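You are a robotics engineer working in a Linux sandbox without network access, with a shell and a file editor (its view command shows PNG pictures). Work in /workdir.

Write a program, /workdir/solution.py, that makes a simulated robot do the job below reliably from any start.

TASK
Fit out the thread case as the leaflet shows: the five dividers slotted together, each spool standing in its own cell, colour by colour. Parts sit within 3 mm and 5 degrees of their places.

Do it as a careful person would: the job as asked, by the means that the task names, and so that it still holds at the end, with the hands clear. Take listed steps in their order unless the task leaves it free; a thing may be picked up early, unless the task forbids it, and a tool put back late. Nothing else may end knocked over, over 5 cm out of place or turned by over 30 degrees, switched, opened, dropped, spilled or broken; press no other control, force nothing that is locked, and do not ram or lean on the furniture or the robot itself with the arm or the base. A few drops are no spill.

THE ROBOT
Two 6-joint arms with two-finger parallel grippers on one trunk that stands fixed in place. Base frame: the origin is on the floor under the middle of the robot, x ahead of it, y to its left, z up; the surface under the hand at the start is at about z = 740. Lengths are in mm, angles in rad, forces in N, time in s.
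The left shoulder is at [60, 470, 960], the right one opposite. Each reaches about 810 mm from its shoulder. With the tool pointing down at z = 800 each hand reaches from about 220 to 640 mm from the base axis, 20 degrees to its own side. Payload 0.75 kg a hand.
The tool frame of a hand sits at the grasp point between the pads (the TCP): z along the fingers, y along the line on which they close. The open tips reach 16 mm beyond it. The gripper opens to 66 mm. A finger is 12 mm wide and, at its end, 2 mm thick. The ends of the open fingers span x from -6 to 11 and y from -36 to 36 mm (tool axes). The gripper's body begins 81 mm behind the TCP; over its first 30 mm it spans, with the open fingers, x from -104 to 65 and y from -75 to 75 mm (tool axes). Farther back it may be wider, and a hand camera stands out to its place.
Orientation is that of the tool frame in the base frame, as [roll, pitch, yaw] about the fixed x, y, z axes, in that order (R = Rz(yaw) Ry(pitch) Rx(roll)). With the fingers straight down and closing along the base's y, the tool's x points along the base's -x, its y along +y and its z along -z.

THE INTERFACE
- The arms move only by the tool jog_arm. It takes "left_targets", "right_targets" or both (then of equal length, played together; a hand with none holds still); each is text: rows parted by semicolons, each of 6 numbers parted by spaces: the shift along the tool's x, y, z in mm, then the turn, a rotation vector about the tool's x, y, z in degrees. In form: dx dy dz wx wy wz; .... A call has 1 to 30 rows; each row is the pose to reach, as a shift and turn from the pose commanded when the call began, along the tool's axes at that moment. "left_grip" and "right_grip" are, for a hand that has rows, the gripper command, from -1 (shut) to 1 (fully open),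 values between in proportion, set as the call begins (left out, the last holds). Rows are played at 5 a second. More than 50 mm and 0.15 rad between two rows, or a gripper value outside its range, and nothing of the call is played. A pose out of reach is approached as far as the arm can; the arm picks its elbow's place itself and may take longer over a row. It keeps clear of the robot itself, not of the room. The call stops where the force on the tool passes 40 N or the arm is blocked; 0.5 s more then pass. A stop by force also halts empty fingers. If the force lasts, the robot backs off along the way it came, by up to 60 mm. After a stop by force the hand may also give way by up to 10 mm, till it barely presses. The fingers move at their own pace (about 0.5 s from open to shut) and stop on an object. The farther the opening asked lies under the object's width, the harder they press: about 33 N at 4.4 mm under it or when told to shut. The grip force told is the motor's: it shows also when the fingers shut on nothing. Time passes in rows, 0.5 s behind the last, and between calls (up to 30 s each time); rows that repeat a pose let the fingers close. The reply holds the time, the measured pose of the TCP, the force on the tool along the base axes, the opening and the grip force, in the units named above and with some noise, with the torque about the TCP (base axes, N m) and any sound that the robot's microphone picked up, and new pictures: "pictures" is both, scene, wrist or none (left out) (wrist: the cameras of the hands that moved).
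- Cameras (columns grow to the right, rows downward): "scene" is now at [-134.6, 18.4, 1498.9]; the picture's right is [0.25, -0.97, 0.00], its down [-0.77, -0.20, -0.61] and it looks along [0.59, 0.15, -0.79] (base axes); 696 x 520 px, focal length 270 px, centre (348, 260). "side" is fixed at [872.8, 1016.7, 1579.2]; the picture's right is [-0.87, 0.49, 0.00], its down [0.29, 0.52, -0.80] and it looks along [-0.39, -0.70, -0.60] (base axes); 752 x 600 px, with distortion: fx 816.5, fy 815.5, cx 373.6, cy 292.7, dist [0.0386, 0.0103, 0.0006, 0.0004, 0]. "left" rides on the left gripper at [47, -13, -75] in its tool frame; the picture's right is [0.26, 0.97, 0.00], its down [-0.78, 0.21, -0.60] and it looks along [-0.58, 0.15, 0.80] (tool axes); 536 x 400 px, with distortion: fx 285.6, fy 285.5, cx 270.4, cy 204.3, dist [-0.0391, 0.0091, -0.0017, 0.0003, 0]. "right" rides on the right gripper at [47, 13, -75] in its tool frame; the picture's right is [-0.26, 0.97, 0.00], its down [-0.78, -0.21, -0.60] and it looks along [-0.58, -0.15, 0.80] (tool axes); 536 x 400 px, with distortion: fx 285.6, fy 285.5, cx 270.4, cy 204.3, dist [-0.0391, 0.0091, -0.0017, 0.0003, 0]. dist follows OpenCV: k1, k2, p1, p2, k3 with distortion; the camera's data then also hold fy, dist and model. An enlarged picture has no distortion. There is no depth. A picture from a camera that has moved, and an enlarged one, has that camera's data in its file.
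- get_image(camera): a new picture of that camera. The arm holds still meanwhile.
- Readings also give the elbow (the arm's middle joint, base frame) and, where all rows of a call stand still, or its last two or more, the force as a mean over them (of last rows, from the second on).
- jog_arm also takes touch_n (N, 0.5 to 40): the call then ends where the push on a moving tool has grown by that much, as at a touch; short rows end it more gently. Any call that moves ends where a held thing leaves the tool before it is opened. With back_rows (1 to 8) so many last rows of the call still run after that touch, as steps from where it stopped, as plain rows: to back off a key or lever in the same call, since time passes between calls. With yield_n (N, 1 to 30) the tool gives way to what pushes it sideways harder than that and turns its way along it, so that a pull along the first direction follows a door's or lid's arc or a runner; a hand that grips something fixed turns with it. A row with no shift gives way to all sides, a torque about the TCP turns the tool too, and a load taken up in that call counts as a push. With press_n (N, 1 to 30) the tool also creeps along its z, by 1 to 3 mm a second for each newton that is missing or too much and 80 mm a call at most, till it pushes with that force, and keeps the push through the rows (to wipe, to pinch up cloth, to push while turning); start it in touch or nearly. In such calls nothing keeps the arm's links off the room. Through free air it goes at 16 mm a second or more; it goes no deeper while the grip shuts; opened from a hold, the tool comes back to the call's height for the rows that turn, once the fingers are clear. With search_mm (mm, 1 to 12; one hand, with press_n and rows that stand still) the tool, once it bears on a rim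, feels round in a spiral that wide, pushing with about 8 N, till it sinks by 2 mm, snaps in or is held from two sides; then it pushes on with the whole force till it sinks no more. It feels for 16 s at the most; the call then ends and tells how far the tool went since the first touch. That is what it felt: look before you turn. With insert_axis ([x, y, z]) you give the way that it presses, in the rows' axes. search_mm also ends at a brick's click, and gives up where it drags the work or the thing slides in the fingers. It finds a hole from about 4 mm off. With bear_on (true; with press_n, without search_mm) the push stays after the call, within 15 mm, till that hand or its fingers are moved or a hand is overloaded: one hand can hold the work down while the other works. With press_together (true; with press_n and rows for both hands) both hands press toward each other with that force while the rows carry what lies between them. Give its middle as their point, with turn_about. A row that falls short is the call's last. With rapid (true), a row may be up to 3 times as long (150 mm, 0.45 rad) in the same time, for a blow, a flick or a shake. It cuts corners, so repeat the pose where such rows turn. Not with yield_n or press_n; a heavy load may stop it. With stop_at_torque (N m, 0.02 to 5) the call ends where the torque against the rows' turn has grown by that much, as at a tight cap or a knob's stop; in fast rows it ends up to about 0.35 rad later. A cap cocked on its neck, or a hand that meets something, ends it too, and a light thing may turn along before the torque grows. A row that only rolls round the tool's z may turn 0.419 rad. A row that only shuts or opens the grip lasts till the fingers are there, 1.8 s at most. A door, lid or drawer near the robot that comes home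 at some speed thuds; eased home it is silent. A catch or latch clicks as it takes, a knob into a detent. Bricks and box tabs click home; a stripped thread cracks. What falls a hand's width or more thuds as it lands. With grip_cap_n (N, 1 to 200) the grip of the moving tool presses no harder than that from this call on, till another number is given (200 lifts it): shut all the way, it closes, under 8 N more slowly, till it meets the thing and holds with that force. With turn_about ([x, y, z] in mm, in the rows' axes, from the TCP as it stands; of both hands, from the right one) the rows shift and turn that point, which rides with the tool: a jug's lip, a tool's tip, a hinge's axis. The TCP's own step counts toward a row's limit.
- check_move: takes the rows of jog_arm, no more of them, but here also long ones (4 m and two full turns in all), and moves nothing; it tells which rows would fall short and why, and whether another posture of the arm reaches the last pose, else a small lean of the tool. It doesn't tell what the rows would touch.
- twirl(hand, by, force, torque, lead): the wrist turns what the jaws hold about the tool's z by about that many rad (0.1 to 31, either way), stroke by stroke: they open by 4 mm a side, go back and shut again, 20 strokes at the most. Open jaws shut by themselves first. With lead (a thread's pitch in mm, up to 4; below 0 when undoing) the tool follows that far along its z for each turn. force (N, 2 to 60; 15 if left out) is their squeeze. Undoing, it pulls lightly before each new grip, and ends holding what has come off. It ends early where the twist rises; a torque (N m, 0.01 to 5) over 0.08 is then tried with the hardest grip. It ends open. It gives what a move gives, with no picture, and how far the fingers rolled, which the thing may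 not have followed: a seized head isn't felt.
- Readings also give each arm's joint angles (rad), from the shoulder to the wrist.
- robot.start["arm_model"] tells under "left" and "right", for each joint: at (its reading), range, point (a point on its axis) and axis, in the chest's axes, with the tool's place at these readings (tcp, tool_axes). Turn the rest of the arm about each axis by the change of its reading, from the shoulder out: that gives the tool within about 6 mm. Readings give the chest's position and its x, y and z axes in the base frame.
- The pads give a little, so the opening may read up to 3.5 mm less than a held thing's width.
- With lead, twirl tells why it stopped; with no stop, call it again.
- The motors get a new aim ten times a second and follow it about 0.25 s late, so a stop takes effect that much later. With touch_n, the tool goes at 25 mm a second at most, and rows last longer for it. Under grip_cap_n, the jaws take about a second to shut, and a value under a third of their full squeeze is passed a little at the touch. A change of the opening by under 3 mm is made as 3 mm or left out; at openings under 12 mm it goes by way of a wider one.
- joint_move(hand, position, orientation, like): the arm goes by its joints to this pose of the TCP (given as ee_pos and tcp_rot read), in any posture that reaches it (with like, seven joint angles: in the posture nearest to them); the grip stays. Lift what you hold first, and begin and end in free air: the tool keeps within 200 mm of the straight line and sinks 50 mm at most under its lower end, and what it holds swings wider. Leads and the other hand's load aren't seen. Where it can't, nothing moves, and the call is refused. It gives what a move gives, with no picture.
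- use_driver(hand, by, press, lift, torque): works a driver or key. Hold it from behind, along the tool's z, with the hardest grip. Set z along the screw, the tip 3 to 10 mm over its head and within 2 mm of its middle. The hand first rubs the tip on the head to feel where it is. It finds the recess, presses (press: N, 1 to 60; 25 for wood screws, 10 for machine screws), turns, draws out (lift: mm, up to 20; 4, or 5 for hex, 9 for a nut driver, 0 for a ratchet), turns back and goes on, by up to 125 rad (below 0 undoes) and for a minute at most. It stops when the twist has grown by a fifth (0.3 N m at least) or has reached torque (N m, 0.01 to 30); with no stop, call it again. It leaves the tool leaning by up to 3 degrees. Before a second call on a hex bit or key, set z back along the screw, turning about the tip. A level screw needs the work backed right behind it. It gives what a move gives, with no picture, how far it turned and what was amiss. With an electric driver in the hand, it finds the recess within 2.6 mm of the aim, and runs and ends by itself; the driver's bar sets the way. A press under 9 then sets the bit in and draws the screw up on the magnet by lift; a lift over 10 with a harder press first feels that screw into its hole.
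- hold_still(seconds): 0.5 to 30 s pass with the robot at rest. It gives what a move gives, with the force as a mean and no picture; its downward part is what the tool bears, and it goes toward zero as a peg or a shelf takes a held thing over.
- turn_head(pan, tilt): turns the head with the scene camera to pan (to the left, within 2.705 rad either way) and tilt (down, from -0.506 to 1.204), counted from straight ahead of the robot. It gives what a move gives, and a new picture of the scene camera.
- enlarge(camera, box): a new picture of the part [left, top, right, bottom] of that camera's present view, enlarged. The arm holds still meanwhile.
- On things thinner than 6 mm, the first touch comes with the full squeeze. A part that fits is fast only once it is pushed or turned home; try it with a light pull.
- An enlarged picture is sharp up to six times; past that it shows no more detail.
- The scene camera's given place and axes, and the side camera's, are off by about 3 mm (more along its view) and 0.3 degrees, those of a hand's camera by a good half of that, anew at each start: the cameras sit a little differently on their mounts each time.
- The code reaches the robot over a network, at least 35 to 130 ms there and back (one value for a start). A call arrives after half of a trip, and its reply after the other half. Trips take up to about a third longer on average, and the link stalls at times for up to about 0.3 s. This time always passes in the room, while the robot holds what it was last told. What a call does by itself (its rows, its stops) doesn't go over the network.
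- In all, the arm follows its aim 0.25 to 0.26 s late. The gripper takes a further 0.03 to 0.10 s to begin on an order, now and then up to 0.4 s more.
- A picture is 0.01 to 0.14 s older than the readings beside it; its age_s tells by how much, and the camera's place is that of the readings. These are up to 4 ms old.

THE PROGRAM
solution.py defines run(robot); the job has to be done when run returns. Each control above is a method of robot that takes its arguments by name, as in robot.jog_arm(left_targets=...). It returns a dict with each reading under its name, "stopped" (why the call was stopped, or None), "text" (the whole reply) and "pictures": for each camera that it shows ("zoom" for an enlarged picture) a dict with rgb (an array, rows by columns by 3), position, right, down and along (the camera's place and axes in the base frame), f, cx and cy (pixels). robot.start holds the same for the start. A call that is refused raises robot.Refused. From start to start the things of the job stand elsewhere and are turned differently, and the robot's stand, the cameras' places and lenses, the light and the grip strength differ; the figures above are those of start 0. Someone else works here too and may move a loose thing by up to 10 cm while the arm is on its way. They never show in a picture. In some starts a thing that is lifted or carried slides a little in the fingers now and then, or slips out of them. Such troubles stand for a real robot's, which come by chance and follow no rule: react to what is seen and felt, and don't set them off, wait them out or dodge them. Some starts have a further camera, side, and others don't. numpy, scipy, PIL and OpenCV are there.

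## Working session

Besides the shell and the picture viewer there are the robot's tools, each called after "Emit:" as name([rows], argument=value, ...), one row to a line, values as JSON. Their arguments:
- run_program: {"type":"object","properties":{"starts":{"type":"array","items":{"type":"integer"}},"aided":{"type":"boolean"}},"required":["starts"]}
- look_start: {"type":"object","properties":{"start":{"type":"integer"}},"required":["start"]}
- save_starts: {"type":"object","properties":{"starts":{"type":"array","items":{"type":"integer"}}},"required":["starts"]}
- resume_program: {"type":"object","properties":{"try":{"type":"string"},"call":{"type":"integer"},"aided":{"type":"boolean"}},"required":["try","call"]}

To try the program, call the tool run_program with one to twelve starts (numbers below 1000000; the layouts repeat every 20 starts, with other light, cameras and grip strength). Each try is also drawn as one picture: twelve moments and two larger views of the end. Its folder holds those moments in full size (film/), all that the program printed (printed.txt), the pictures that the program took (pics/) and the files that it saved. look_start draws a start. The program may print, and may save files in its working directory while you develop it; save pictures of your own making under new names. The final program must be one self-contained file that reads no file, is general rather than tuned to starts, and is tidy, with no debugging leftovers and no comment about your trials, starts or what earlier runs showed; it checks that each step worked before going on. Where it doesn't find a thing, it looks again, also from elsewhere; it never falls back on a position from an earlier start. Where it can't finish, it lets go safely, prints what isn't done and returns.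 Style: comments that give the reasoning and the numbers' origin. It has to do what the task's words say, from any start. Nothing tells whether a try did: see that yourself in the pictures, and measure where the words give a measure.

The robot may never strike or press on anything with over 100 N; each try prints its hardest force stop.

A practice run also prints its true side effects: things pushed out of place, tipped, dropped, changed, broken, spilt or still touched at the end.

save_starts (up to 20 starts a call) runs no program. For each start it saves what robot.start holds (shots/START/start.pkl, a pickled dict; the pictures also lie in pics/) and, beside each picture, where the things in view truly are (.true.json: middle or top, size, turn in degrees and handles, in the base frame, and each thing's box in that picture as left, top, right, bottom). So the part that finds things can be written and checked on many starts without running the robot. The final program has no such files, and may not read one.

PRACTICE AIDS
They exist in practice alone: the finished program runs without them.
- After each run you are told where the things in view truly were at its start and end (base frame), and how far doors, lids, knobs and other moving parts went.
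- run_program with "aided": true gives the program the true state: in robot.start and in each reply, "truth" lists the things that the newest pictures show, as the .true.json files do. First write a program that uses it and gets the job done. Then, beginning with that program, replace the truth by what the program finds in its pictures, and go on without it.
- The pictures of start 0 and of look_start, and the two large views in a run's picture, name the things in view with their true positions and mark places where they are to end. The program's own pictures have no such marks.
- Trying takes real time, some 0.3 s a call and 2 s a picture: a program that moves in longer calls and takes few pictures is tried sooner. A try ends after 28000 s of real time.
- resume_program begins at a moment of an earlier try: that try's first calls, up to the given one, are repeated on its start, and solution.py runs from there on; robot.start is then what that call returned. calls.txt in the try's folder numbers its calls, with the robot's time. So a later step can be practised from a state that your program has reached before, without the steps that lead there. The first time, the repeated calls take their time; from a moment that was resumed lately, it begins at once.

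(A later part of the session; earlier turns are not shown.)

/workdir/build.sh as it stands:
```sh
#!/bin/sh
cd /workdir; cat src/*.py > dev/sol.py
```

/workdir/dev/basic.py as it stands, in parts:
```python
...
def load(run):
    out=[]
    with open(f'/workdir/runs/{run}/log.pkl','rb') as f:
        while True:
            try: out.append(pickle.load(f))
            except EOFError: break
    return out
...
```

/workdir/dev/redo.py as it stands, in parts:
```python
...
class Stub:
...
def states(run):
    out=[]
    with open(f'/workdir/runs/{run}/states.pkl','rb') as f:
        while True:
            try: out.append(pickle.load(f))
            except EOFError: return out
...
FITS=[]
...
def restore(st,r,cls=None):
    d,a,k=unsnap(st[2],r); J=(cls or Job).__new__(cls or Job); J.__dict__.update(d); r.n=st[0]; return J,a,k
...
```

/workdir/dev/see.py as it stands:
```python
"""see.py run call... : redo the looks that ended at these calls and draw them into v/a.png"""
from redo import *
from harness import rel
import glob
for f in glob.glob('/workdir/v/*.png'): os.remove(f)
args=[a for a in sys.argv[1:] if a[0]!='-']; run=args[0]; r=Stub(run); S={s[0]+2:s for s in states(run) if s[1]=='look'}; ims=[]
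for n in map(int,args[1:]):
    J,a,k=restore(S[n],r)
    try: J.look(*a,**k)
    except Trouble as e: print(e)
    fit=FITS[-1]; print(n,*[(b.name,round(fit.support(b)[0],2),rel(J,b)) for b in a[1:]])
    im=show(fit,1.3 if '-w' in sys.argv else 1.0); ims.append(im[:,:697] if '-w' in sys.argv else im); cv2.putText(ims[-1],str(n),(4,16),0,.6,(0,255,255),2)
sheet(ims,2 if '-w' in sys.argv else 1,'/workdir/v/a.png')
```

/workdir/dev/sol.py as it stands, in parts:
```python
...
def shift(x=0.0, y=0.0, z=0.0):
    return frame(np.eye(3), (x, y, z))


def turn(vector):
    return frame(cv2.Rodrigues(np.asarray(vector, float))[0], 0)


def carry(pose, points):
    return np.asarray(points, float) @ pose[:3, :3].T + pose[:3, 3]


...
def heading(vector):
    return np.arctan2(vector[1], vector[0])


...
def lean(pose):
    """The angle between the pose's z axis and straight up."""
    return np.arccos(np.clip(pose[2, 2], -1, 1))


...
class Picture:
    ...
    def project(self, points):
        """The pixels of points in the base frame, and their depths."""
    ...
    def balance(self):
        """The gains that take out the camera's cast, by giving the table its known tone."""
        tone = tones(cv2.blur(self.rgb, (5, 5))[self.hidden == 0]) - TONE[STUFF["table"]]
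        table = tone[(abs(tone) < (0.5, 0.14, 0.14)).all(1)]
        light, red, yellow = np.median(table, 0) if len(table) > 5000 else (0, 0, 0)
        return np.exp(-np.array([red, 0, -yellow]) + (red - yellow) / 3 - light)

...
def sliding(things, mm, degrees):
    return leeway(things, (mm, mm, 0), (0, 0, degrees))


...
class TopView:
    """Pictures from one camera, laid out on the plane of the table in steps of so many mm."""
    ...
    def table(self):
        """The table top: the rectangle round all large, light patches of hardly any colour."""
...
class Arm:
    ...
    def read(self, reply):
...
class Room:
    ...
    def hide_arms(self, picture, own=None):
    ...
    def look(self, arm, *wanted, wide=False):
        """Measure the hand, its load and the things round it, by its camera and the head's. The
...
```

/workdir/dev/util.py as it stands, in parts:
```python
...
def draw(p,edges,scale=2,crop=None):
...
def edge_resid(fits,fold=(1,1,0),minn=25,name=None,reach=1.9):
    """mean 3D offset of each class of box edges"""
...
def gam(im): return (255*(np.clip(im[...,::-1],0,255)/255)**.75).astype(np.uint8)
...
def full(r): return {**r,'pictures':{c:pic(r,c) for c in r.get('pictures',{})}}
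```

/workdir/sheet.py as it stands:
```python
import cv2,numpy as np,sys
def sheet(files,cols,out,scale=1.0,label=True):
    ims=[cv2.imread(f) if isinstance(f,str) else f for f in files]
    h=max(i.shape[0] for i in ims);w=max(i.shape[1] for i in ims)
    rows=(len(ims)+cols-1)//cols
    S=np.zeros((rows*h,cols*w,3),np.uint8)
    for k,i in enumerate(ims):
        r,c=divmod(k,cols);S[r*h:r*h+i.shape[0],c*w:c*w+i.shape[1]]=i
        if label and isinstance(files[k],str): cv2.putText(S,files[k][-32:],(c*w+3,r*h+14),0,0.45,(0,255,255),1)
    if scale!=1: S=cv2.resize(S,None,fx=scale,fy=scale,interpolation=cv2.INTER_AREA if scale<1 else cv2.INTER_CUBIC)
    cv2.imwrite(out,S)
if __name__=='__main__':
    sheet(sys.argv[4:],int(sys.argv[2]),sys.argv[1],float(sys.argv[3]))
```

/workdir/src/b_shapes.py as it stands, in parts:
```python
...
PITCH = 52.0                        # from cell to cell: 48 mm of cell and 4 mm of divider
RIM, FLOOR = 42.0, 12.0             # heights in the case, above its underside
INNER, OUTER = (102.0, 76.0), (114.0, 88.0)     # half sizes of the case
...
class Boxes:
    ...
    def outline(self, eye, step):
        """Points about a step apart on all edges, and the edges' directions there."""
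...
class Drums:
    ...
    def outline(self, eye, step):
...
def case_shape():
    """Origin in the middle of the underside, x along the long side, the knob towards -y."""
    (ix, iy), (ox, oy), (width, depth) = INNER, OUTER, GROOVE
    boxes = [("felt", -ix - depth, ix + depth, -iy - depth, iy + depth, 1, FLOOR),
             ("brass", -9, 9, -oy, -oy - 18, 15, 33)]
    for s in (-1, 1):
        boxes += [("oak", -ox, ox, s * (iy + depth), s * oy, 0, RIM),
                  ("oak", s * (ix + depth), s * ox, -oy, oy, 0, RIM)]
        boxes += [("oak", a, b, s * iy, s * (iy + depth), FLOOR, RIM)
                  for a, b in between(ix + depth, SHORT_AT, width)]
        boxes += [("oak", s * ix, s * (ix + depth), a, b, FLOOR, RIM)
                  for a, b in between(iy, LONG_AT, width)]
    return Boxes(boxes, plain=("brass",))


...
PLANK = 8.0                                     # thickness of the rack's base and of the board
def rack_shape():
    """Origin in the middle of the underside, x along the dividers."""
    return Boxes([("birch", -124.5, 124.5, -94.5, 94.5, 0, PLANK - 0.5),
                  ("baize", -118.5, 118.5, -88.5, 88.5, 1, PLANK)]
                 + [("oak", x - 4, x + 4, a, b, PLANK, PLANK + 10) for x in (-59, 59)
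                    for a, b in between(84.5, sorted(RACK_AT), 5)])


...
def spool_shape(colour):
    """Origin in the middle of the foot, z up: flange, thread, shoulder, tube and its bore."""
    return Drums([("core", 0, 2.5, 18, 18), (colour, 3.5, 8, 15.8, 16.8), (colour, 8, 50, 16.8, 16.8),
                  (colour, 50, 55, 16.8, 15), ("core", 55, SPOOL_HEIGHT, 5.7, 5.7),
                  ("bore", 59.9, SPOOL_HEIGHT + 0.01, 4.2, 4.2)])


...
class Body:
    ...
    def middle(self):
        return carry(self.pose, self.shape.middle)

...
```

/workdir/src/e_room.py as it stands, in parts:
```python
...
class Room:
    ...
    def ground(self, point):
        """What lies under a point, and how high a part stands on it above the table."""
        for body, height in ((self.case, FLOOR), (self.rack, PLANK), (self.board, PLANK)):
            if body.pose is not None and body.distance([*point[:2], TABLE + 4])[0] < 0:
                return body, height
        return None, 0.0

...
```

```bash
cd /workdir && python - <<'E'
p='src/b_shapes.py'; s=open(p).read()
s=s.replace('''("birch", -124.5, 124.5, -94.5, 94.5, 0, PLANK - 0.5),
                  ("baize", -118.5, 118.5, -88.5, 88.5, 1, PLANK)]
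                 + [("oak", x - 4, x + 4, a, b, PLANK, PLANK + 10) for x in (-59, 59)''','''("birch", -124.8, 124.8, -94.8, 94.8, 0, PLANK - 0.5),
                  ("baize", -118.8, 118.8, -88.8, 88.8, 1, PLANK)]
                 + [("oak", x - 5, x + 5, a, b, PLANK, PLANK + 10) for x in (-58, 58)''')
open(p,'w').write(s)
E
./build.sh; cd dev; cat > t4.py <<'E'
from redo import *
want=sys.argv[1]; F={'l':[],'s':[],'c':[]}
for k in (40,43,47,49,50,53):
    run=f'011_start{k}'; r=Stub(run); n=0
    for st in states(run):
        if st[1]!='look': continue
        J,a,kw=restore(st,r); J.rack.shape=rack_shape()
        if len(a)<2: continue
        if want=='div' and not a[0].held and a[1] in J.dividers and a[1].on is J.rack or want=='case' and a[1] is J.case and kw.get('wide'):
            try: J.look(*a)
            except Trouble: continue
            for b in ([d for d in J.dividers if d.on is J.rack] if want=='div' else [J.case]): F[b.name[0]]+=[(p,b,J.bodies) for p,_ in FITS[-1].looks]
            n+=1
            if n>=9: break
    del r
for k in F: print(k); edge_resid(F[k],minn=150,reach=2.5)
E
(python t4.py div > o1) & python t4.py case > o2; wait; cat o1 o2 | sed 's/crease 0.0 //; s/mad px//'
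```

```text
l
('*', 2.0, -15.0) 7632 off [-0.    0.07  0.26]  0.10
('*', 2.0, 15.0) 6517 off [-0.    0.03 -0.04]  0.08
(106.5, 2.0, '*') 975 off [-0.07 -0.01 -0.  ]  0.15
(2.5, 2.0, '*') 305 off [ 0.21 -0.   -0.  ]  0.24
(49.5, 2.0, '*') 372 off [-0.16  0.03  0.  ]  0.22
s
('*', 2.0, -15.0) 16043 off [-0.    0.04  0.14]  0.11
('*', 2.0, 0.0) 972 off [-0.    0.07  0.44]  0.08
('*', 2.0, 15.0) 17680 off [ 0.    0.06 -0.16]  0.08
(23.5, '*', -15.0) 467 off [ 0.07 -0.    1.3 ]  0.39
(23.5, 2.0, '*') 1460 off [ 0.01 -0.02  0.  ]  0.16
(28.5, '*', -15.0) 328 off [-0.   -0.    1.47]  0.43
(28.5, 2.0, '*') 1668 off [ 0.01 -0.03 -0.  ]  0.16
(80.5, '*', -15.0) 420 off [0.02 0.   0.31]  0.29
(80.5, '*', 15.0) 264 off [-0.03  0.    0.07]  0.10
(80.5, 2.0, '*') 4479 off [-0.01  0.01  0.  ]  0.11
c
l
s
c
('*', 23.5, 42.0) 268 off [-0.    0.25  0.3 ]  0.45
('*', 28.5, 42.0) 212 off [-0.   -0.3   0.36]  0.46
('*', 76.0, 12.0) 6553 off [-0.   -0.01  0.42]  0.16
('*', 76.0, 42.0) 3859 off [-0.    0.03 -0.12]  0.11
('*', 88.0, 0.0) 4739 off [0.   0.33 4.13]  0.20
('*', 88.0, 42.0) 9111 off [-0.    0.03 -0.42]  0.22
(102.0, '*', 12.0) 3064 off [-0.1   0.    0.53]  0.36
(102.0, '*', 42.0) 3611 off [ 0.01 -0.   -0.33]  0.12
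(102.0, 23.5, '*') 604 off [ 0.21 -0.04  0.  ]  0.39
(102.0, 28.5, '*') 408 off [ 0.1   0.03 -0.  ]  0.49
(107.0, '*', 42.0) 201 off [-0.03  0.   -0.23]  0.76
(114.0, '*', 0.0) 4562 off [0.19 0.   3.48]  0.24
(114.0, '*', 42.0) 4830 off [-0.17  0.   -0.19]  0.24
(114.0, 88.0, '*') 1879 off [-0.43 -0.16 -0.  ]  0.49
(2.5, '*', 42.0) 165 off [-0.39  0.    0.46]  0.37
(2.5, 76.0, '*') 329 off [ 0.09  0.04 -0.  ]  0.47
(49.5, 76.0, '*') 299 off [-0.03  0.05 -0.  ]  0.68
(54.5, 76.0, '*') 301 off [-0.01  0.01 -0.  ]  0.56
```

```bash
cd /workdir/dev; rm -f ../v/*.png; cat > t5.py <<'E'
from redo import *
ims=[]
for run,n in (('011_start47',279),('011_start47',30),('011_start40',135),('011_start53',29)):
    r=Stub(run); S={s[0]+2:s for s in states(run) if s[1]=='look'}; n=min(S,key=lambda m:abs(m-n))
    J,a,k=restore(S[n],r)
    try: J.look(*a,**k)
    except Trouble: pass
    p=FITS[-1].looks[0][0]; im=cv2.resize(gam(p.rgb*1.5),None,fx=1.3,fy=1.3,interpolation=cv2.INTER_CUBIC)
    o=J.case.shape.outline(Z,6)[0]; o=o[(o[:,2]==0)&((abs(o[:,:2])>=OUTER).any(1))]
    for u in p.project(carry(J.case.pose,o))[0]: cv2.circle(im,tuple(int(v) for v in np.clip((u+.5)*1.3,-999,999)),1,(0,0,255),-1)
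    ims.append(im[:330])
sheet(ims,2,'/workdir/v/a.png')
E
python t5.py
```

```text
(no output)
```

View /workdir/v/a.png

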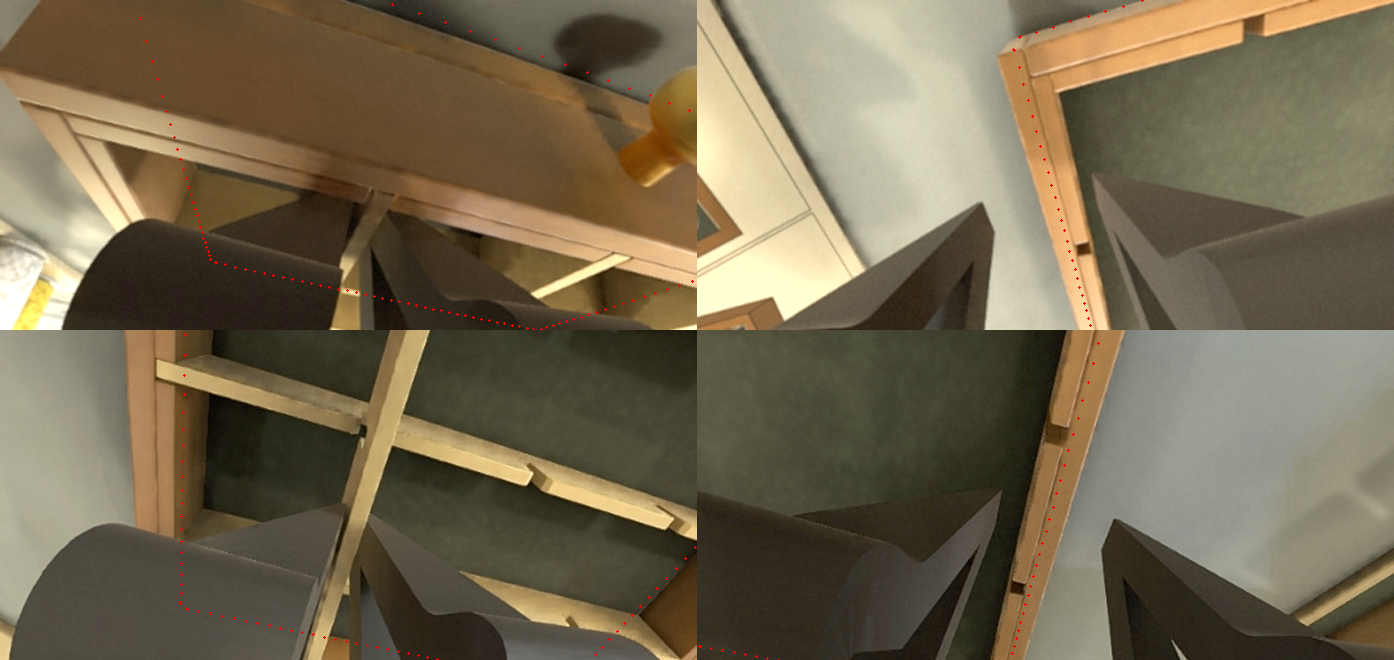

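```bash
cd /workdir && python - <<'E'
p='src/b_shapes.py'; s=open(p).read()
s=s.replace("iy + depth, 1, FLOOR)","iy + depth, FEET + 1, FLOOR)").replace("s * oy, 0, RIM)","s * oy, FEET, RIM)").replace("-oy, oy, 0, RIM)","-oy, oy, FEET, RIM)")
s=s.replace("RIM, FLOOR = 42.0, 12.0             # heights in the case, above its underside","RIM, FLOOR, FEET = 42.0, 12.0, 4.0  # heights in the case, above the table").replace("Origin in the middle of the underside, x along the long side","Origin on the table under its middle, x along the long side")
open(p,'w').write(s)
p='src/e_room.py'; s=open(p).read()
s=s.replace("TABLE + 4])[0] < 0","TABLE + 6])[0] < 0")
open(p,'w').write(s)
E
./build.sh; cd runs; grep -E 'FIT_SP|SURVEY|missing|!!|SEARCH|NOTE' 011_start43/trace.txt | sed 's/ spool//g; s/ *$//' | tr '\n' ' ' | cut -c1-3500
```

```text
[10] SURVEY t=19 [15]   missing [] lying ['blue'] [284] FIT_SPOOL t=373 red [293] NOTE red 1 12 1.6 [323] FIT_SPOOL t=434 orange [323] NOTE orange 1 -21 2.4 [349] FIT_SPOOL t=472 yellow [349] NOTE yellow 1 12 4.2 [270.  60.] [380] FIT_SPOOL t=510 yellow [380] NOTE yellow 0 0 1.7 [386] !! While trying to stand the yellow in its cell: the yellow is not where it was expected [391] SURVEY t=547 [394]   missing [] lying ['blue'] [394] FIT_SPOOL t=547 yellow [394] NOTE yellow 0 12 1.7 [420] FIT_SPOOL t=587 green [420] NOTE green 1 0 4.0 [270.  30.] [448] FIT_SPOOL t=628 green [448] NOTE green 0 12 1.7 [480] FIT_SPOOL t=681 orange [483] FIT_SPOOL t=685 teal [483] NOTE teal 1 -12 1.7 [511] FIT_SPOOL t=727 orange [517] FIT_SPOOL t=745 blue [517] SEARCH t=745 blue [523] NOTE blue 1 90 4.1 [ 390. -450.] L [548] FIT_SPOOL t=797 blue [548] SEARCH t=797 blue [551] NOTE blue 1 50 9.2 [270. -90.] [577] FIT_SPOOL t=835 orange [583] FIT_SPOOL t=854 blue [583] NOTE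 blue 0 12 1.8 [615] FIT_SPOOL t=888 purple [615] NOTE purple 1 0 4.0 [270. -60.] [642] FIT_SPOOL t=929 purple [642] NOTE purple 0 12 1.7 [672] FIT_SPOOL t=977 pink [672] NOTE pink 1 0 4.1 [270. -60.] [700] FIT_SPOOL t=1019 pink [700] NOTE pink 0 12 1.7 [743] FIT_SPOOL t=1076 brown [743] NOTE brown 1 12 1.7 [775] FIT_SPOOL t=1124 orange [781] FIT_SPOOL t=1141 white [781] NOTE white 1 -28 4.4 [812] FIT_SPOOL t=1196 grey [812] NOTE grey 1 0 5.1 [270. -60.] [838] FIT_SPOOL t=1225 grey [838] NOTE grey 0 21 2.8 [869] FIT_SPOOL t=1272 orange [872] FIT_SPOOL t=1276 black [872] NOTE black 1 0 5.0 [270. -60.] [899] FIT_SPOOL t=1315 black [899] NOTE black 0 21 2.6 [931] FIT_SPOOL t=1363 orange [939] SURVEY t=1379 [942]   missing [] lying ['grey'] [942] FIT_SPOOL t=1379 grey [942] SEARCH t=1379 grey [946] NOTE grey 0 21 7.2 [977] FIT_SPOOL t=1427 orange [985] SURVEY t=1443 [988]   missing [] lying [] [988] FIT_SPOOL t=1443 grey [988] NOTE grey 0 28 7.5 [1024] FIT_SPOOL t=1494 orange [1027] FIT_SPOOL t=1498 grey [1030] NOTE grey 0 21 10.4 [1060] !! Not done: stand the orange in its cell and all after it 
```

```bash
cd /workdir/runs; awk -F'[][]' '($2>=340 && $2<=349) || ($2>=372 && $2<=386) ||($2>=480 && $2<=483)||($2>=511 && $2<=517) || ($2>=860 && $2<=872) || ($2>=931 && $2<=985)' 011_start43/trace.txt | cut -c1-170; cat > ../dev/score.py <<'E'
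"""score.py run... : last true poses (aided runs) relative to the case; and all true moves not by the hand"""
from util import *
def truths(run):
    return [(l[0],l[3]['truth']) for l in load(run) if isinstance(l[3],dict) and l[3].get('truth')]
if __name__=='__main__':
    T=truths(sys.argv[1]); print(len(T),T[-1][0],[(t['name'][:6],t['centre'],t.get('tilt')) for t in T[-1][1]])
E
cd ../dev; python score.py 011_start43
```

```text
[342]   r6 w95/590 m0.9 case 96/161 80/180 at(466.8 37.2 59.0) oran 83/74 22/2 cell(0.1 -1.8 9.6|0.1 -0.3) hold(-7.5 1.0 17.0|20.8)
[345]   r6 w94/547 m0.3 case 95/156 80/174 at(466.8 37.2 59.0) oran 78/68 0/0 cell(0.6 -0.5 1.9|0.2 -0.2) hold(-7.3 1.0 16.6|21.1)
[345] LET_GO t=467 right  
[349]   r6 w89/619 m0.4 case 95/213 89/220 at(467.1 37.5 59.0) oran 77/43 30/7 cell(0.7 -0.1 0.0|0.0 0.0) 
[349] FIT_SPOOL t=472 yellow spool 
[349] NOTE yellow spool 1 12 4.2 [270.  60.] 
[349] TAKE t=472 right yellow spool    
[373]   r6 w83/245 m0.7 yell 89/138 81/13 at(270.1 59.4 777.5|0) hold(4.5 1.1 19.4|-10.4)
[376]   r6 w82/242 m0.4 yell 87/139 81/13 at(270.0 59.6 772.9|0) hold(4.5 1.1 19.4|-10.4)
[376] LET_GO t=506 right  
[380]   r6 w82/346 m0.8 yell 87/99 85/55 at(270.7 60.1 770.0|0) 
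[380] FIT_SPOOL t=510 yellow spool 
[380] NOTE yellow spool 0 0 1.7  
[380] TAKE t=510 left yellow spool    
[386]   r29 w34/47 m0.8 yell 6/6 0/0 at(270.7 60.1 770.0|0) 
[386] !! While trying to stand the yellow spool in its cell: the yellow spool is not where it was expected
[386] WITHDRAW t=533
[480]   r6 w89/688 m0.1 case 96/269 69/398 at(465.5 38.2 59.0) gree 89/88 83/50 cell(-0.2 -0.9 0.0|0.0 0.0) 
[480] FIT_SPOOL t=681 orange spool 
[483]   r6 w83/806 m0.4 case 92/326 59/261 at(465.5 38.2 59.0) oran 61/40 67/47 cell(1.2 -1.4 0.0|0.0 0.0) 
[483] FIT_SPOOL t=685 teal spool 
[483] NOTE teal spool 1 -12 1.7  
[483] TAKE t=685 right teal spool    
[511]   r6 w90/797 m0.1 case 94/201 68/368 at(465.5 38.2 59.0) teal 78/60 89/50 cell(-0.6 -0.8 0.0|0.0 0.0) 
[511] FIT_SPOOL t=727 orange spool 
[517]   r6 w83/800 m0.3 case 93/324 58/252 at(465.5 38.2 59.0) oran 61/37 70/52 cell(1.3 -1.4 0.0|0.0 0.0) 
[517] FIT_SPOOL t=745 blue spool 
[517] SEARCH t=745 blue spool
[865]   r6 w83/412 m0.4 case 96/109 59/249 at(465.5 38.2 59.0) grey 84/88 40/2 cell(0.2 0.4 1.8|0.5 1.1) hold(7.7 -2.2 18.1|-19.5)
[865] LET_GO t=1268 left  
[869]   r6 w86/467 m0.7 case 88/127 66/327 at(465.4 38.1 59.0) grey 86/72 84/57 cell(0.7 -0.0 0.0|0.0 0.0) 
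[869] FIT_SPOOL t=1272 orange spool 
[872]   r6 w86/844 m0.7 case 90/245 55/218 at(465.5 38.1 59.0) oran 71/44 68/50 cell(1.4 -1.1 0.0|0.0 0.0) 
[872] FIT_SPOOL t=1276 black spool 
[872] NOTE black spool 1 0 5.0 [270. -60.] 
[872] TAKE t=1276 right black spool    
[931]   r6 w90/365 m0.7 case 93/76 63/298 at(465.4 38.2 59.0) blac 94/74 86/60 cell(0.1 -1.0 0.0|0.0 0.0) 
[931] FIT_SPOOL t=1363 orange spool 
[934]   r6 w84/823 m0.8 case 89/236 54/218 at(465.4 38.1 59.0) oran 63/37 67/45 cell(1.5 -1.2 0.0|0.0 0.0) 
[934] WITHDRAW t=1367
[935] LET_GO t=1369 left  
[939] SURVEY t=1379
[942]   missing [] lying ['grey spool']
[942] FIT_SPOOL t=1379 grey spool 
[942] SEARCH t=1379 grey spool
[946]   r6 w82/515 m1.0 
[946] NOTE grey spool 0 21 7.2  
[946] TAKE t=1390 left grey spool    
[949]   r22 w92/603 m0.7 grey 90/72 80/53 cell(0.7 0.0 0.0|0.0 0.0) 
[952]   r6 w88/558 m0.5 grey 83/96 85/17 cell(0.6 0.1 0.0|0.0 0.0) 
[956]   r6 w73/401 m0.9 grey 61/52 82/14 cell(-0.9 0.8 0.0|0.0 0.0) 
[957] SET_DOWN t=1407 left 
[960]   r22 w85/516 m0.3 case 94/96 64/313 at(465.4 38.1 59.0) grey 66/102 87/67 cell(-1.0 -2.0 75.2|-0.2 0.5) hold(5.8 -2.0 17.7|-21.2)
[964]   r22 w76/441 m0.4 case 79/26 61/260 at(465.4 38.2 59.0) grey 75/80 85/23 cell(0.6 -0.2 8.0|0.2 0.3) hold(5.9 -2.1 17.5|-21.0)
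[973]   r22 w74/404 m0.5 case 40/12 59/249 at(465.5 38.2 59.0) grey 65/56 85/17 cell(0.0 -0.8 0.1|-0.2 0.0) hold(5.9 -2.1 17.5|-21.1)
[973] LET_GO t=1422 left  
[977]   r6 w90/543 m0.6 case 92/105 62/286 at(465.4 38.2 59.0) grey 90/78 84/56 cell(0.2 -1.2 0.0|0.0 0.0) 
[977] FIT_SPOOL t=1427 orange spool 
[980]   r6 w85/833 m0.4 case 90/246 55/221 at(465.5 38.1 59.0) oran 63/38 69/48 cell(1.4 -1.1 0.0|0.0 0.0) 
[980] WITHDRAW t=1431
[981] LET_GO t=1433 left  
[985] SURVEY t=1443
1061 1060 [('thread', [474.0, 35.0, 761.0], 0), ('long d', [444.0, 53.0, 767.0], 0), ('long d', [488.0, 27.0, 767.0], 0), ('short ', [493.0, 85.0, 767.0], 0), ('short ', [466.0, 40.0, 767.0], 0), ('short ', [439.0, -5.0, 767.0], 0), ('cotton', [382.0, 0.0, 782.0], 0), ('cotton', [409.0, 45.0, 782.0], 0), ('cotton', [435.0, 88.0, 782.0], 0), ('cotton', [462.0, 133.0, 782.0], 0), ('cotton', [426.0, -28.0, 782.0], 0), ('cotton', [453.0, 17.0, 782.0], 0), ('cotton', [480.0, 63.0, 782.0], 0), ('cotton', [505.0, 107.0, 782.0], 0), ('cotton', [471.0, -53.0, 782.0], 0), ('cotton', [497.0, -9.0, 782.0], 0)]
```

```bash
cd /workdir/dev; ls ../runs/011_start43; cat >> redo.py <<'E'
_restore=restore
def restore(st,r,cls=None):
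    J,a,k=_restore(st,r,cls); J.case.shape,J.rack.shape=case_shape(),rack_shape()
    for s,c in zip(J.spools,COLOURS): s.shape=spool_shape(c)
    return J,a,k
E
python see.py 011_start43 386 934
```

```text
calls.txt
film
film.png
log.pkl
pics
printed.txt
solution.py
states.pkl
trace.txt
the yellow spool is not where it was expected
386 ('yellow spool', np.float64(0.07), 'at(270.7 60.1 770.0|0)')
934 ('case', np.float64(0.93), 'at(465.3 38.1 59.0)') ('orange spool', np.float64(0.73), 'cell(1.5 -1.3 0.0|0.0 0.0)')
```

View /workdir/v/a.png

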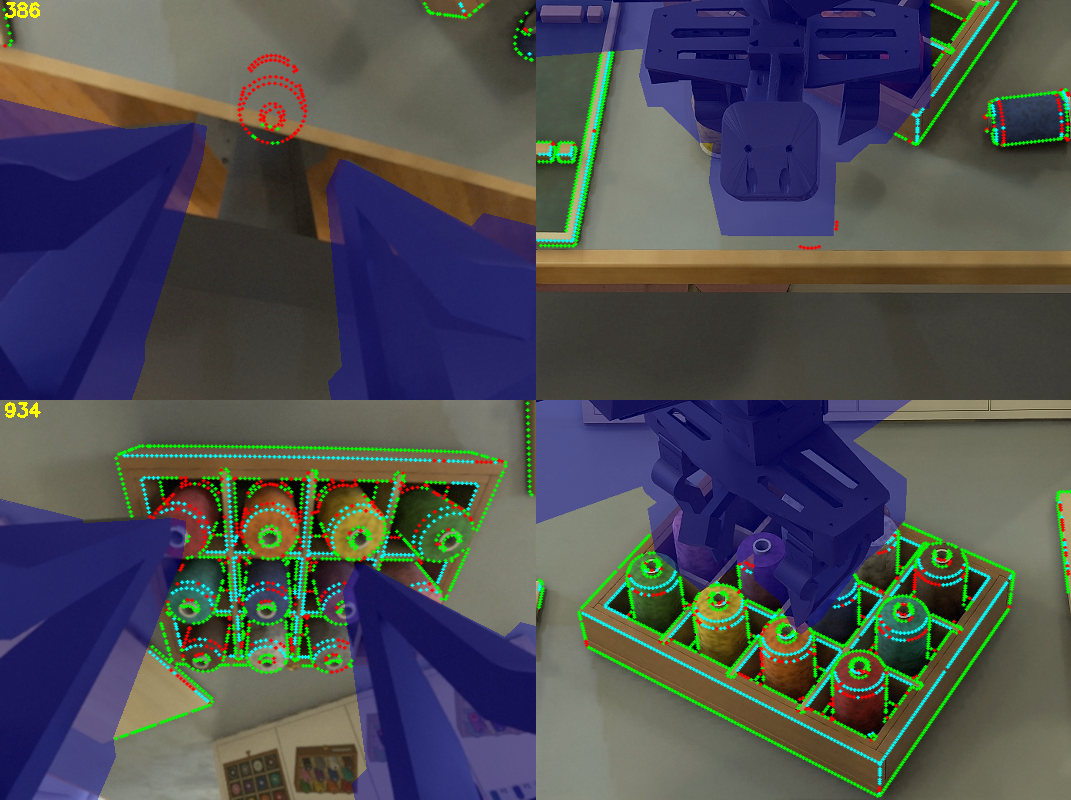

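```bash
cd /workdir/runs; awk -F'[][]' '($2>=285 && $2<=397)' 011_start53/trace.txt | sed 's/ spool//; s/ *$//' | grep -v -E 'LET_GO|WITHDRAW|SURVEY|FIT_SP' | cut -c1-150;  awk -F'[][]' '($2>=397)' 011_start53/trace.txt | grep -E 'NOTE|!!' | sed 's/ spool//; s/ *$//' | cut -c1-100
```

```text
[287]   r6 w87/363 m0.5 red  88/100 96/65 at(389.7 -347.7 778.0|0)
[288] SET_DOWN t=399 right
[292]   r25 w92/534 m1.3 case 89/180 82/215 at(348.0 -49.3 -7.7) red  89/108 91/30 cell(-2.4 0.8 70.4|0.3 0.5) hold(-2.9 -0.4 19.2|11.6)
[296]   r7 w94/558 m0.6 case 93/223 73/132 at(348.0 -49.4 -7.8) red  88/98 40/2 cell(-0.9 -0.2 7.5|-0.0 -0.0) hold(-3.0 -0.4 19.4|11.6)
[301]   r6 w93/551 m0.2 case 94/221 77/143 at(348.0 -49.4 -7.7) red  89/97 40/2 cell(0.5 -1.7 1.3|0.1 0.2) hold(-3.0 -0.4 19.4|11.6)
[306]   r6 w95/562 m0.1 case 95/216 72/131 at(348.0 -49.4 -7.8) red  90/101 0/0 cell(-0.4 -0.9 1.4|0.0 0.3) hold(-3.0 -0.4 19.3|11.6)
[310]   r6 w94/524 m0.4 case 94/221 77/206 at(348.0 -49.4 -7.7) red  92/65 77/24 cell(-0.6 -0.3 0.0|0.0 0.0)
[310] SEARCH t=426 orange
[313]   r8 w90/279 m0.9
[313] NOTE orange 1 90 7.7 [ 459. -519.] L
[313] TAKE t=433 right orange
[316]   r23 w90/95 m0.7 oran 90/95 87/26 at(226.6 -505.3 757.3|91)
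[319]   r7 w80/103 m0.4 oran 80/103 87/26 at(226.6 -505.3 757.3|91)
[323]   r7 w87/117 m1.0 oran 87/117 80/16 at(226.4 -505.5 757.3|91)
[324] SET_DOWN t=453 right
[327]   r29 w78/98 m0.8 oran 78/98 92/34 at(480.0 -539.4 821.9|105) hold(-0.5 -0.6 16.3|-103.8)
[331]   r9 w82/99 m0.4 oran 82/99 91/30 at(478.0 -538.1 764.6|92) hold(-0.4 -0.6 16.2|-103.8)
[334]   r8 w84/102 m0.3 oran 84/102 88/29 at(479.7 -540.4 758.7|91) hold(-0.5 -0.5 16.2|-103.7)
[338]   r8 w95/96 m0.4 oran 95/96 96/67 at(477.1 -542.2 757.3|91)
[338] SEARCH t=468 orange
[341]   r8 w88/134 m0.9
[341] NOTE orange 1 -90 4.2 [ 459. -561.] L
[341] TAKE t=472 right orange
[344]   r29 w54/64 m1.1 oran 54/64 35/34 at(475.0 -540.2 757.3|91)
[347]   r29 w50/76 m0.6 oran 50/76 36/34 at(474.7 -540.0 757.3|91)
[351]   r29 w32/49 m2.4 oran 32/49 5/2 at(474.7 -540.0 757.3|91)
[351] !! While trying to stand the orange in its cell: the orange spool is not where it was expected
[358]   missing ['orange'] lying ['yellow spool']
[358] SEARCH t=496 orange
[361]   r8 w90/289 m0.8
[364]   r8 w93/635 m0.2
[364] NOTE orange 1 105 5.4 [ 489. -561.] L
[364] TAKE t=510 right orange
[367]   r23 w80/251 m0.9 oran 20/6 10/2 cell(29.9 -20.7 18.0|2.8 57.2)
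[367] !! While trying to stand the orange in its cell: the orange spool is not where it was expected
[375]   missing ['orange'] lying ['yellow spool']
[375] SEARCH t=532 orange
[378]   r7 w91/294 m0.6
[381]   r7 w94/636 m0.3
[381] NOTE orange 0 105 5.0 [489. 429.] L
[381] TAKE t=546 left orange
[386]   r22 w86/354 m0.1 oran 44/7 12/2 cell(-21.1 20.6 18.0|57.3 0.7)
[386] !! While trying to stand the orange in its cell: the orange spool is not where it was expected
[394]   missing ['orange'] lying ['yellow spool']
[394] SEARCH t=580 orange
[397]   r7 w90/293 m0.4
[397] !! While trying to stand the orange in its cell: the orange spool or its cell is out of reach
[397] !! While trying to stand the orange in its cell: the orange spool or its cell is out of reach
[410] NOTE orange 0 -90 4.9 [489. 399.] L
[415] !! While trying to stand the orange in its cell: the orange spool is not where it was expected
[429] NOTE orange 1 -50 21.7 [ 450. -540.]
[429] NOTE orange 1 90 4.3 [ 459. -519.] L
[432] !! While trying to stand the orange in its cell: the orange spool is not where it was expected
[451] NOTE orange 1 50 26.9 [ 540. -540.]
[451] NOTE orange 1 -70 5.7 [ 540. -510.] L
[457] !! While trying to stand the orange in its cell: the orange spool is not where it was expected
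[498] NOTE orange 1 50 8.8 [ 540. -540.]
[525] !! Not done: stand the orange in its cell and all after it
```

```bash
cd /workdir/dev; cat > resurvey.py <<'E'
"""resurvey.py run call name [-p]: redo the survey (or search) that began at that call, printing the tests of one body"""
from redo import *
import glob
run,n,want=sys.argv[1],int(sys.argv[2]),sys.argv[3]
T=Room.test; PICS=[]
def test(s,b,p,*r):
    a=b.middle; v=T(s,b,p,*r); PICS[:]=p
    if b.name.startswith(want): print(a.round().astype(int),'->',b.middle.round().astype(int),'L%d'%(heading(b.pose[:3,2])/DEG) if lean(b.pose)>.3 else '',round(v,2),end=' | ')
    return v
Room.test=test
r=Stub(run); st=[s for s in states(run) if s[0]==n and s[1] in('survey','search')][0]
J,a,k=restore(st,r)
try: getattr(J,st[1])(*a)
except (Trouble,AssertionError) as e: print(e)
print('\nmissing',[b.name for b in (*J.dividers,*J.spools) if b.pose is None])
if '-p' in sys.argv:
    for f in glob.glob('/workdir/v/*.png'): os.remove(f)
    parts=[b for b in J.bodies if b is not DECK]
    fit=Fit([(p,parts) for p in PICS],J.bodies,[sliding([b],.1,.1) for b in parts],1)
    sheet([draw(p,fit.edges,1) for p in PICS],2,'/workdir/v/a.png')
E
python resurvey.py 011_start53 355 orange; python resurvey.py 011_start53 338 orange;  python resurvey.py 011_start47 11 brown -p
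```

```text
[ 475 -540  757] -> [ 474 -540  757] L136 0.33 | [ 475 -540  757] -> [ 473 -540  757] L135 0.32 | [516 548 770] -> [516 546 770]  0.0 | [456 544 770] -> [455 545 770]  0.0 | [572 548 770] -> [571 547 770]  0.0 | [616 548 770] -> [615 547 770]  0.0 | [748 544 770] -> [750 545 770]  0.0 | [700 544 770] -> [702 544 770]  0.0 | [400 544 770] -> [400 545 770]  0.0 | [428 544 770] -> [428 546 770]  0.0 | [696 548 770] -> [698 551 770]  0.0 | [524 556 757] -> [523 550 757] L165 0.0 | [524 556 757] -> [520 551 757] L-32 0.0 | [476 556 757] -> [475 552 757] L160 0.0 | [476 556 757] -> [473 550 757] L-32 0.0 | [572 556 757] -> [571 552 757] L162 0.0 | [572 556 757] -> [571 551 757] L-29 0.0 | [480 556 757] -> [479 553 757] L140 0.0 | [480 556 757] -> [480 554 757] L-46 0.0 | [524 556 757] -> [522 554 757] L140 0.0 | [524 556 757] -> [524 554 757] L-46 0.0 | [620 556 757] -> [620 554 757] L158 0.0 | [620 556 757] -> [618 551 757] L-30 0.0 | [644 556 757] -> [643 553 757] L160 0.0 | [644 556 757] -> [643 551 757] L-29 0.0 | [744 556 757] -> [744 558 757] L151 0.0 | [744 556 757] -> [745 559 757] L-17 0.0 | [572 556 757] -> [570 554 757] L137 0.0 | [572 556 757] -> [571 554 757] L-48 0.0 | 
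missing ['orange spool', 'brown spool']
[ 471 -543  770] -> [ 476 -542  770]  0.17 | [ 549 -435  770] -> [ 551 -436  770]  0.0 | [ 489 -654  770] -> [ 489 -654  770]  0.0 | [ 488 -328  778] -> [ 488 -327  778]  0.0 | [ 540 -321  770] -> [ 540 -322  770]  0.0 | [ 419 -449  778] -> [ 418 -449  778]  0.0 | [ 417 -447  770] -> [ 417 -447  770]  0.0 | [ 537 -468  770] -> [ 534 -468  770]  0.0 | [ 531 -318  770] -> [ 531 -317  770]  0.01 | [ 474 -543  757] -> [ 476 -541  757] L135 0.7 | [ 474 -543  757] -> [ 477 -542  757] L-44 0.87 | [ 477 -542  757] -> [ 477 -542  757] L-44 0.87 | 
missing ['brown spool']
[748 512 770] -> [748 511 770]  0.0 | [696 508 770] -> [694 509 770]  0.01 | [600 508 770] -> [600 509 770]  0.01 | [460 508 770] -> [459 509 770]  0.0 | [568 508 770] -> [568 509 770]  0.0 | [316 512 770] -> [315 510 770]  0.01 | [568 548 770] -> [569 548 770]  0.0 | [764 564 770] -> [764 564 770]  0.0 | [312 512 770] -> [311 510 770]  0.01 | [768 512 757] -> [768 512 757] L158 0.0 | [768 512 757] -> [768 512 757] L-22 0.0 | [772 516 757] -> [772 517 757] L134 0.0 | [772 516 757] -> [771 517 757] L-45 0.0 | [776 516 757] -> [778 516 757] L108 0.02 | [776 516 757] -> [779 518 757] L-61 0.0 | [752 564 757] -> [753 563 757] L158 0.0 | [752 564 757] -> [752 562 757] L-25 0.0 | [696 512 757] -> [697 513 757] L155 0.0 | [696 512 757] -> [697 512 757] L-22 0.0 | [652 512 757] -> [651 513 757] L156 0.0 | [652 512 757] -> [652 514 757] L-20 0.0 | [636 512 757] -> [635 511 757] L160 0.0 | [636 512 757] -> [636 511 757] L-23 0.0 | [608 512 757] -> [608 508 757] L162 0.0 | [608 512 757] -> [607 511 757] L-23 0.0 | [696 516 757] -> [693 512 757] L140 0.01 | [696 516 757] -> [698 515 757] L-43 0.0 | 
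missing ['orange spool', 'brown spool']
```

```bash
cd /workdir/dev; rm -f ../v/*.png; cat > t5.py <<'E'
from redo import *
ims=[]
for run in ('011_start47','011_start53'):
    r=Stub(run); st=[s for s in states(run) if s[1]=='survey'][0]; J,a,k=restore(st,r)
    data=r.turn_head()['pictures']['scene']; p=J.hide_arms(Picture(data,J.balance['scene'])); t=TopView([p],8).table(); print(t.pose[:2,3],t.shape.half)
    im=gam(p.rgb).copy(); h=t.shape.half
    c=p.project(carry(t.pose,[(a*h[0],b*h[1],0) for a,b in((1,1),(1,-1),(-1,-1),(-1,1))]))[0]
    cv2.polylines(im,[c.astype(np.int32)],True,(0,0,255)); ims.append(im[60:440])
sheet(ims,2,'/workdir/v/a.png')
E
python t5.py
```

```text
[528. -48.] [652. 468. 900.]
[528. -24.] [620. 468. 900.]
```

View /workdir/v/a.png

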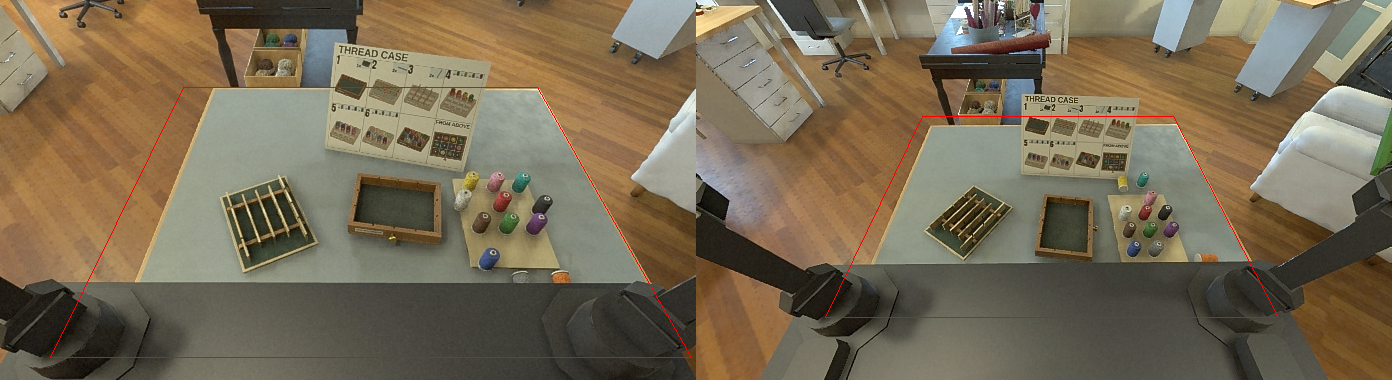

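```bash
cd /workdir/dev; cat > score.py <<'E'
"""score.py run... (aided runs): true errors of the parts at the end, against the program's own last estimates"""
from redo import *
from scipy.optimize import least_squares
def truths(run): return [(l[0],l[3]['truth']) for l in load(run) if isinstance(l[3],dict) and l[3].get('truth')]
def casepose(c,yaw,D):
    P=lambda v:shift(v[0],v[1],TABLE)@turn(Z*v[2]*DEG); v0=np.r_[np.array(c[:2])+(turn(Z*yaw*DEG)[:2,1]*9),yaw]
    def f(v):
        r=[(carry(P(v),(0,-9,0))[:2]-c[:2])/.3,[(v[2]-yaw)/.3]]
        for d in D: r.append(np.clip(min((carry(P(v),s[:3,3])[:2]-d[:2] for s in SLOTS),key=norm),-2,2)/.45)
        return np.concatenate(r)
    return P(least_squares(f,v0).x)
if __name__=='__main__':
  for run in sys.argv[1:]:
    T=[t for n,t in truths(run) if len(t)==16][-1]; C=casepose(T[0]['centre'],T[0]['yaw'],[t['centre'] for t in T[1:6]])
    E=np.array([carry(inv(C@c),t['centre'])-Z*30 for t,c in zip(T[6:],CELLS)])
    J,_,_=restore(states(run)[-1],types.SimpleNamespace())
    M=np.array([(inv(J.case.pose@c)@s.pose)[:3,3] if s.pose is not None else np.full(3,np.nan) for s,c in zip(J.spools,CELLS)])
    f=lambda v:' '.join('%.1f'%x for x in v)
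    print(run,'div z',[int(t['centre'][2])-767 for t in T[1:6]],'true',f(norm(E,axis=1)),'| est',f(norm(M,axis=1)),'| diff',f(norm(E-M[:10],axis=1)))
E
python score.py 011_start43 011_start49 011_start50;  grep -E 'FIT_SP|SURVEY|missing|!!' ../runs/011_start49/trace.txt | sed 's/ spool//g; s/ *$//; s/FIT_SPOOL t=[0-9]* //' | tr '\n' ' ' | cut -c400-1500
```

```text
011_start43 div z [0, 0, 0, 0, 0] true 0.7 1.1 0.9 0.6 1.0 0.7 1.0 1.2 0.9 0.3 | est 1.9 2.1 1.2 1.6 1.3 1.1 1.9 0.9 1.5 1.5 0.7 1.0 | diff 1.3 1.1 1.2 1.2 1.0 0.6 1.0 2.0 1.2 1.9
011_start49 div z [0, 0, 0, 0, 0] true 0.9 1.0 1.6 0.7 0.2 1.0 0.2 1.0 1.4 1.0 | est 1.2 0.5 0.4 2.1 0.5 0.8 0.7 1.4 1.5 1.6 0.6 1.2 | diff 0.8 1.1 1.3 1.4 0.6 0.5 0.7 0.5 0.2 0.6
011_start50 div z [0, 0, 0, 0, 0] true 0.8 0.4 0.7 0.6 0.9 0.4 0.9 1.3 0.9 1.1 | est 1.2 0.6 1.3 0.8 0.6 1.2 1.6 0.6 0.5 0.8 1.3 0.2 | diff 1.1 1.0 0.7 0.5 1.2 1.2 0.7 0.9 0.7 0.3
5] SURVEY t=238 [168]   missing [] lying ['yellow', 'black'] [329] red [364] orange [395] yellow [424] yellow [456] green [484] teal [512] blue [538] green [544] purple [578] green [584] pink [614] brown [641] green [647] white [679] green [685] grey [714] black [742] black [769] green [780] SURVEY t=1172 [783]   missing [] lying ['grey'] [783] grey [812] green [823] SURVEY t=1248 [826]   missing [] lying ['grey'] [826] grey [856] green [867] SURVEY t=1322 [870]   missing [] lying ['grey'] [870] grey [913] green [919] !! Traceback (most recent call last): 
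```

```bash
cd /workdir/dev; cat > t6.py <<'E'
from score import *
for run in ('011_start49','010_start3'):
    L=[l for l in load(run) if isinstance(l[3],dict)]
    i=[k for k,l in enumerate(L) if l[3].get('stopped')][0]
    for l in L[i-2:i+3]:
        r=l[3]; print(l[0],l[1],r.get('t'),r.get('left_ee_pos'),r.get('left_width'),(r.get('stopped') or '')[:20],[(t['centre'],t['tilt']) for t in r['truth'][1:6] if t['name'][0] in 'ls'][:5 if run[2]=='0' else 1])
    print(L[i][3]['text'][:500])
E
python t6.py; awk -F'[][]' '($2>=55 && $2<=90)' ../runs/011_start49/trace.txt | cut -c1-150
```

```text
63 jog_arm 98.4 [432.9, 324.7, 775.2] 3.0  [([457.0, 312.0, 763.0], 1)]
64 enlarge None None None  [([457.0, 312.0, 763.0], 1)]
65 jog_arm 100.6 [432.2, 323.2, 826.3] 0.0 stopped in row 6 (le [([450.0, 314.0, 763.0], 0)]
66 jog_arm 101.8 [432.2, 323.0, 826.5] 0.0  [([450.0, 314.0, 763.0], 0)]
67 jog_arm 103.0 [432.1, 322.8, 826.5] 10.0  [([450.0, 314.0, 763.0], 0)]
t: 100.6
left_ee_pos: [432.2, 323.2, 826.3]
left_tcp_rot: [-3.07, -0.033, 2.913]
left_wrist_force: [-0.2, 1.3, -0.6]
left_torque: [-0.01, -0.05, 0.0]
left_width: 0.0
left_grip_force: 25.6
left_joint angles: [0.337, 0.398, 0.0, 1.852, 0.094, 0.922, 0.051]
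left_elbow: [220.9, 413.1, 1214.1]
right_ee_pos: [202.8, -753.7, 1079.6]
right_tcp_rot: [-3.138, 0.105, 2.047]
right_wrist_force: [0.0, 0.0, 0.5]
right_torque: [0.03, 0.0, 0.0]
right_width: 66.0
right_grip_force: 0.1
right_joint angles: [-1.103,
51 jog_arm 73.6 [351.5, 248.5, 780.5] 22.0  [([382.0, 391.0, 763.0], 0), ([381.0, 247.0, 763.0], 0), ([382.0, 355.0, 763.0], 0), ([382.0, 319.0, 763.0], 0), ([381.0, 283.0, 763.0], 0)]
52 jog_arm 74.7 [351.3, 247.9, 780.0] 3.0  [([382.0, 391.0, 763.0], 0), ([381.0, 248.0, 763.0], 0), ([382.0, 355.0, 763.0], 0), ([382.0, 319.0, 763.0], 0), ([381.0, 283.0, 763.0], 0)]
53 jog_arm 76.1 [349.6, 248.5, 824.0] 0.0 stopped in row 5 (le [([382.0, 392.0, 763.0], 0), ([376.0, 248.0, 763.0], 0), ([382.0, 356.0, 763.0], 0), ([382.0, 320.0, 763.0], 0), ([381.0, 284.0, 763.0], 0)]
54 jog_arm 77.3 [349.8, 248.7, 824.1] 0.0  [([382.0, 392.0, 763.0], 0), ([376.0, 248.0, 763.0], 0), ([382.0, 356.0, 763.0], 0), ([382.0, 320.0, 763.0], 0), ([381.0, 284.0, 763.0], 0)]
55 jog_arm 78.5 [349.4, 248.6, 824.1] 10.0  [([382.0, 392.0, 763.0], 0), ([376.0, 248.0, 763.0], 0), ([382.0, 356.0, 763.0], 0), ([382.0, 320.0, 763.0], 0), ([381.0, 284.0, 763.0], 0)]
t: 76.1
left_ee_pos: [349.6, 248.5, 824.0]
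left_tcp_rot: [-3.117, -0.005, 3.068]
left_wrist_force: [-0.3, 0.2, -1.0]
left_torque: [-0.01, -0.01, -0.07]
left_width: 0.0
left_grip_force: 24.5
left_joint angles: [0.641, 0.297, 0.0, 2.028, 0.033, 0.808, 0.543]
left_elbow: [175.9, 384.2, 1229.0]
right_ee_pos: [202.3, -751.1, 1074.8]
right_tcp_rot: [3.14, 0.093, 2.046]
right_wrist_force: [0.0, 0.5, 0.2]
right_torque: [0.0, -0.04, 0.01]
right_width: 66.0
right_grip_force: 0.1
right_joint angles: [-1.10
[56]   r24 w88/356 m2.3 long 89/67 95/131  
[60]   r6 w89/365 m0.9 long 91/71 94/119  
[64]   r6 w82/253 m0.9 long 76/45 95/79  
[65] !! While trying to slot in long divider 1: the left arm was stopped (stopped in row 6 (left hand): the held thing left the tool; the commanded po
[65] WITHDRAW t=101
[66] LET_GO t=102 left  
[70] SURVEY t=111
[73]   missing [] lying ['yellow spool', 'black spool']
[73] FIT_DIVIDER t=111 
[73] TAKE t=111 left long divider    
[76]   r23 w96/402 m0.8 long 95/88 93/158  
[79]   r6 w98/394 m0.7 long 97/98 95/133  
[83]   r6 w99/245 m0.6 long 96/65 94/108  
[84] SLOT_IN t=127 left 
[87]   r23 w97/232 m1.8 case 95/161 90/431 at(346.6 34.8 -15.1) long 96/68 97/105 slot(-10.0 0.3 19.8|-8.9 0.4 42.2|0.1) hold(25.7 -2.0 11.2|-0.1)
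[90]   r6 w85/197 m0.6 case 78/123 91/380 at(346.6 34.7 -15.1) long 96/68 97/99 slot(-9.0 -1.4 3.0|-8.0 -1.1 24.2|-0.4) hold(25.7 -1.9 11.4|-0.2)
```

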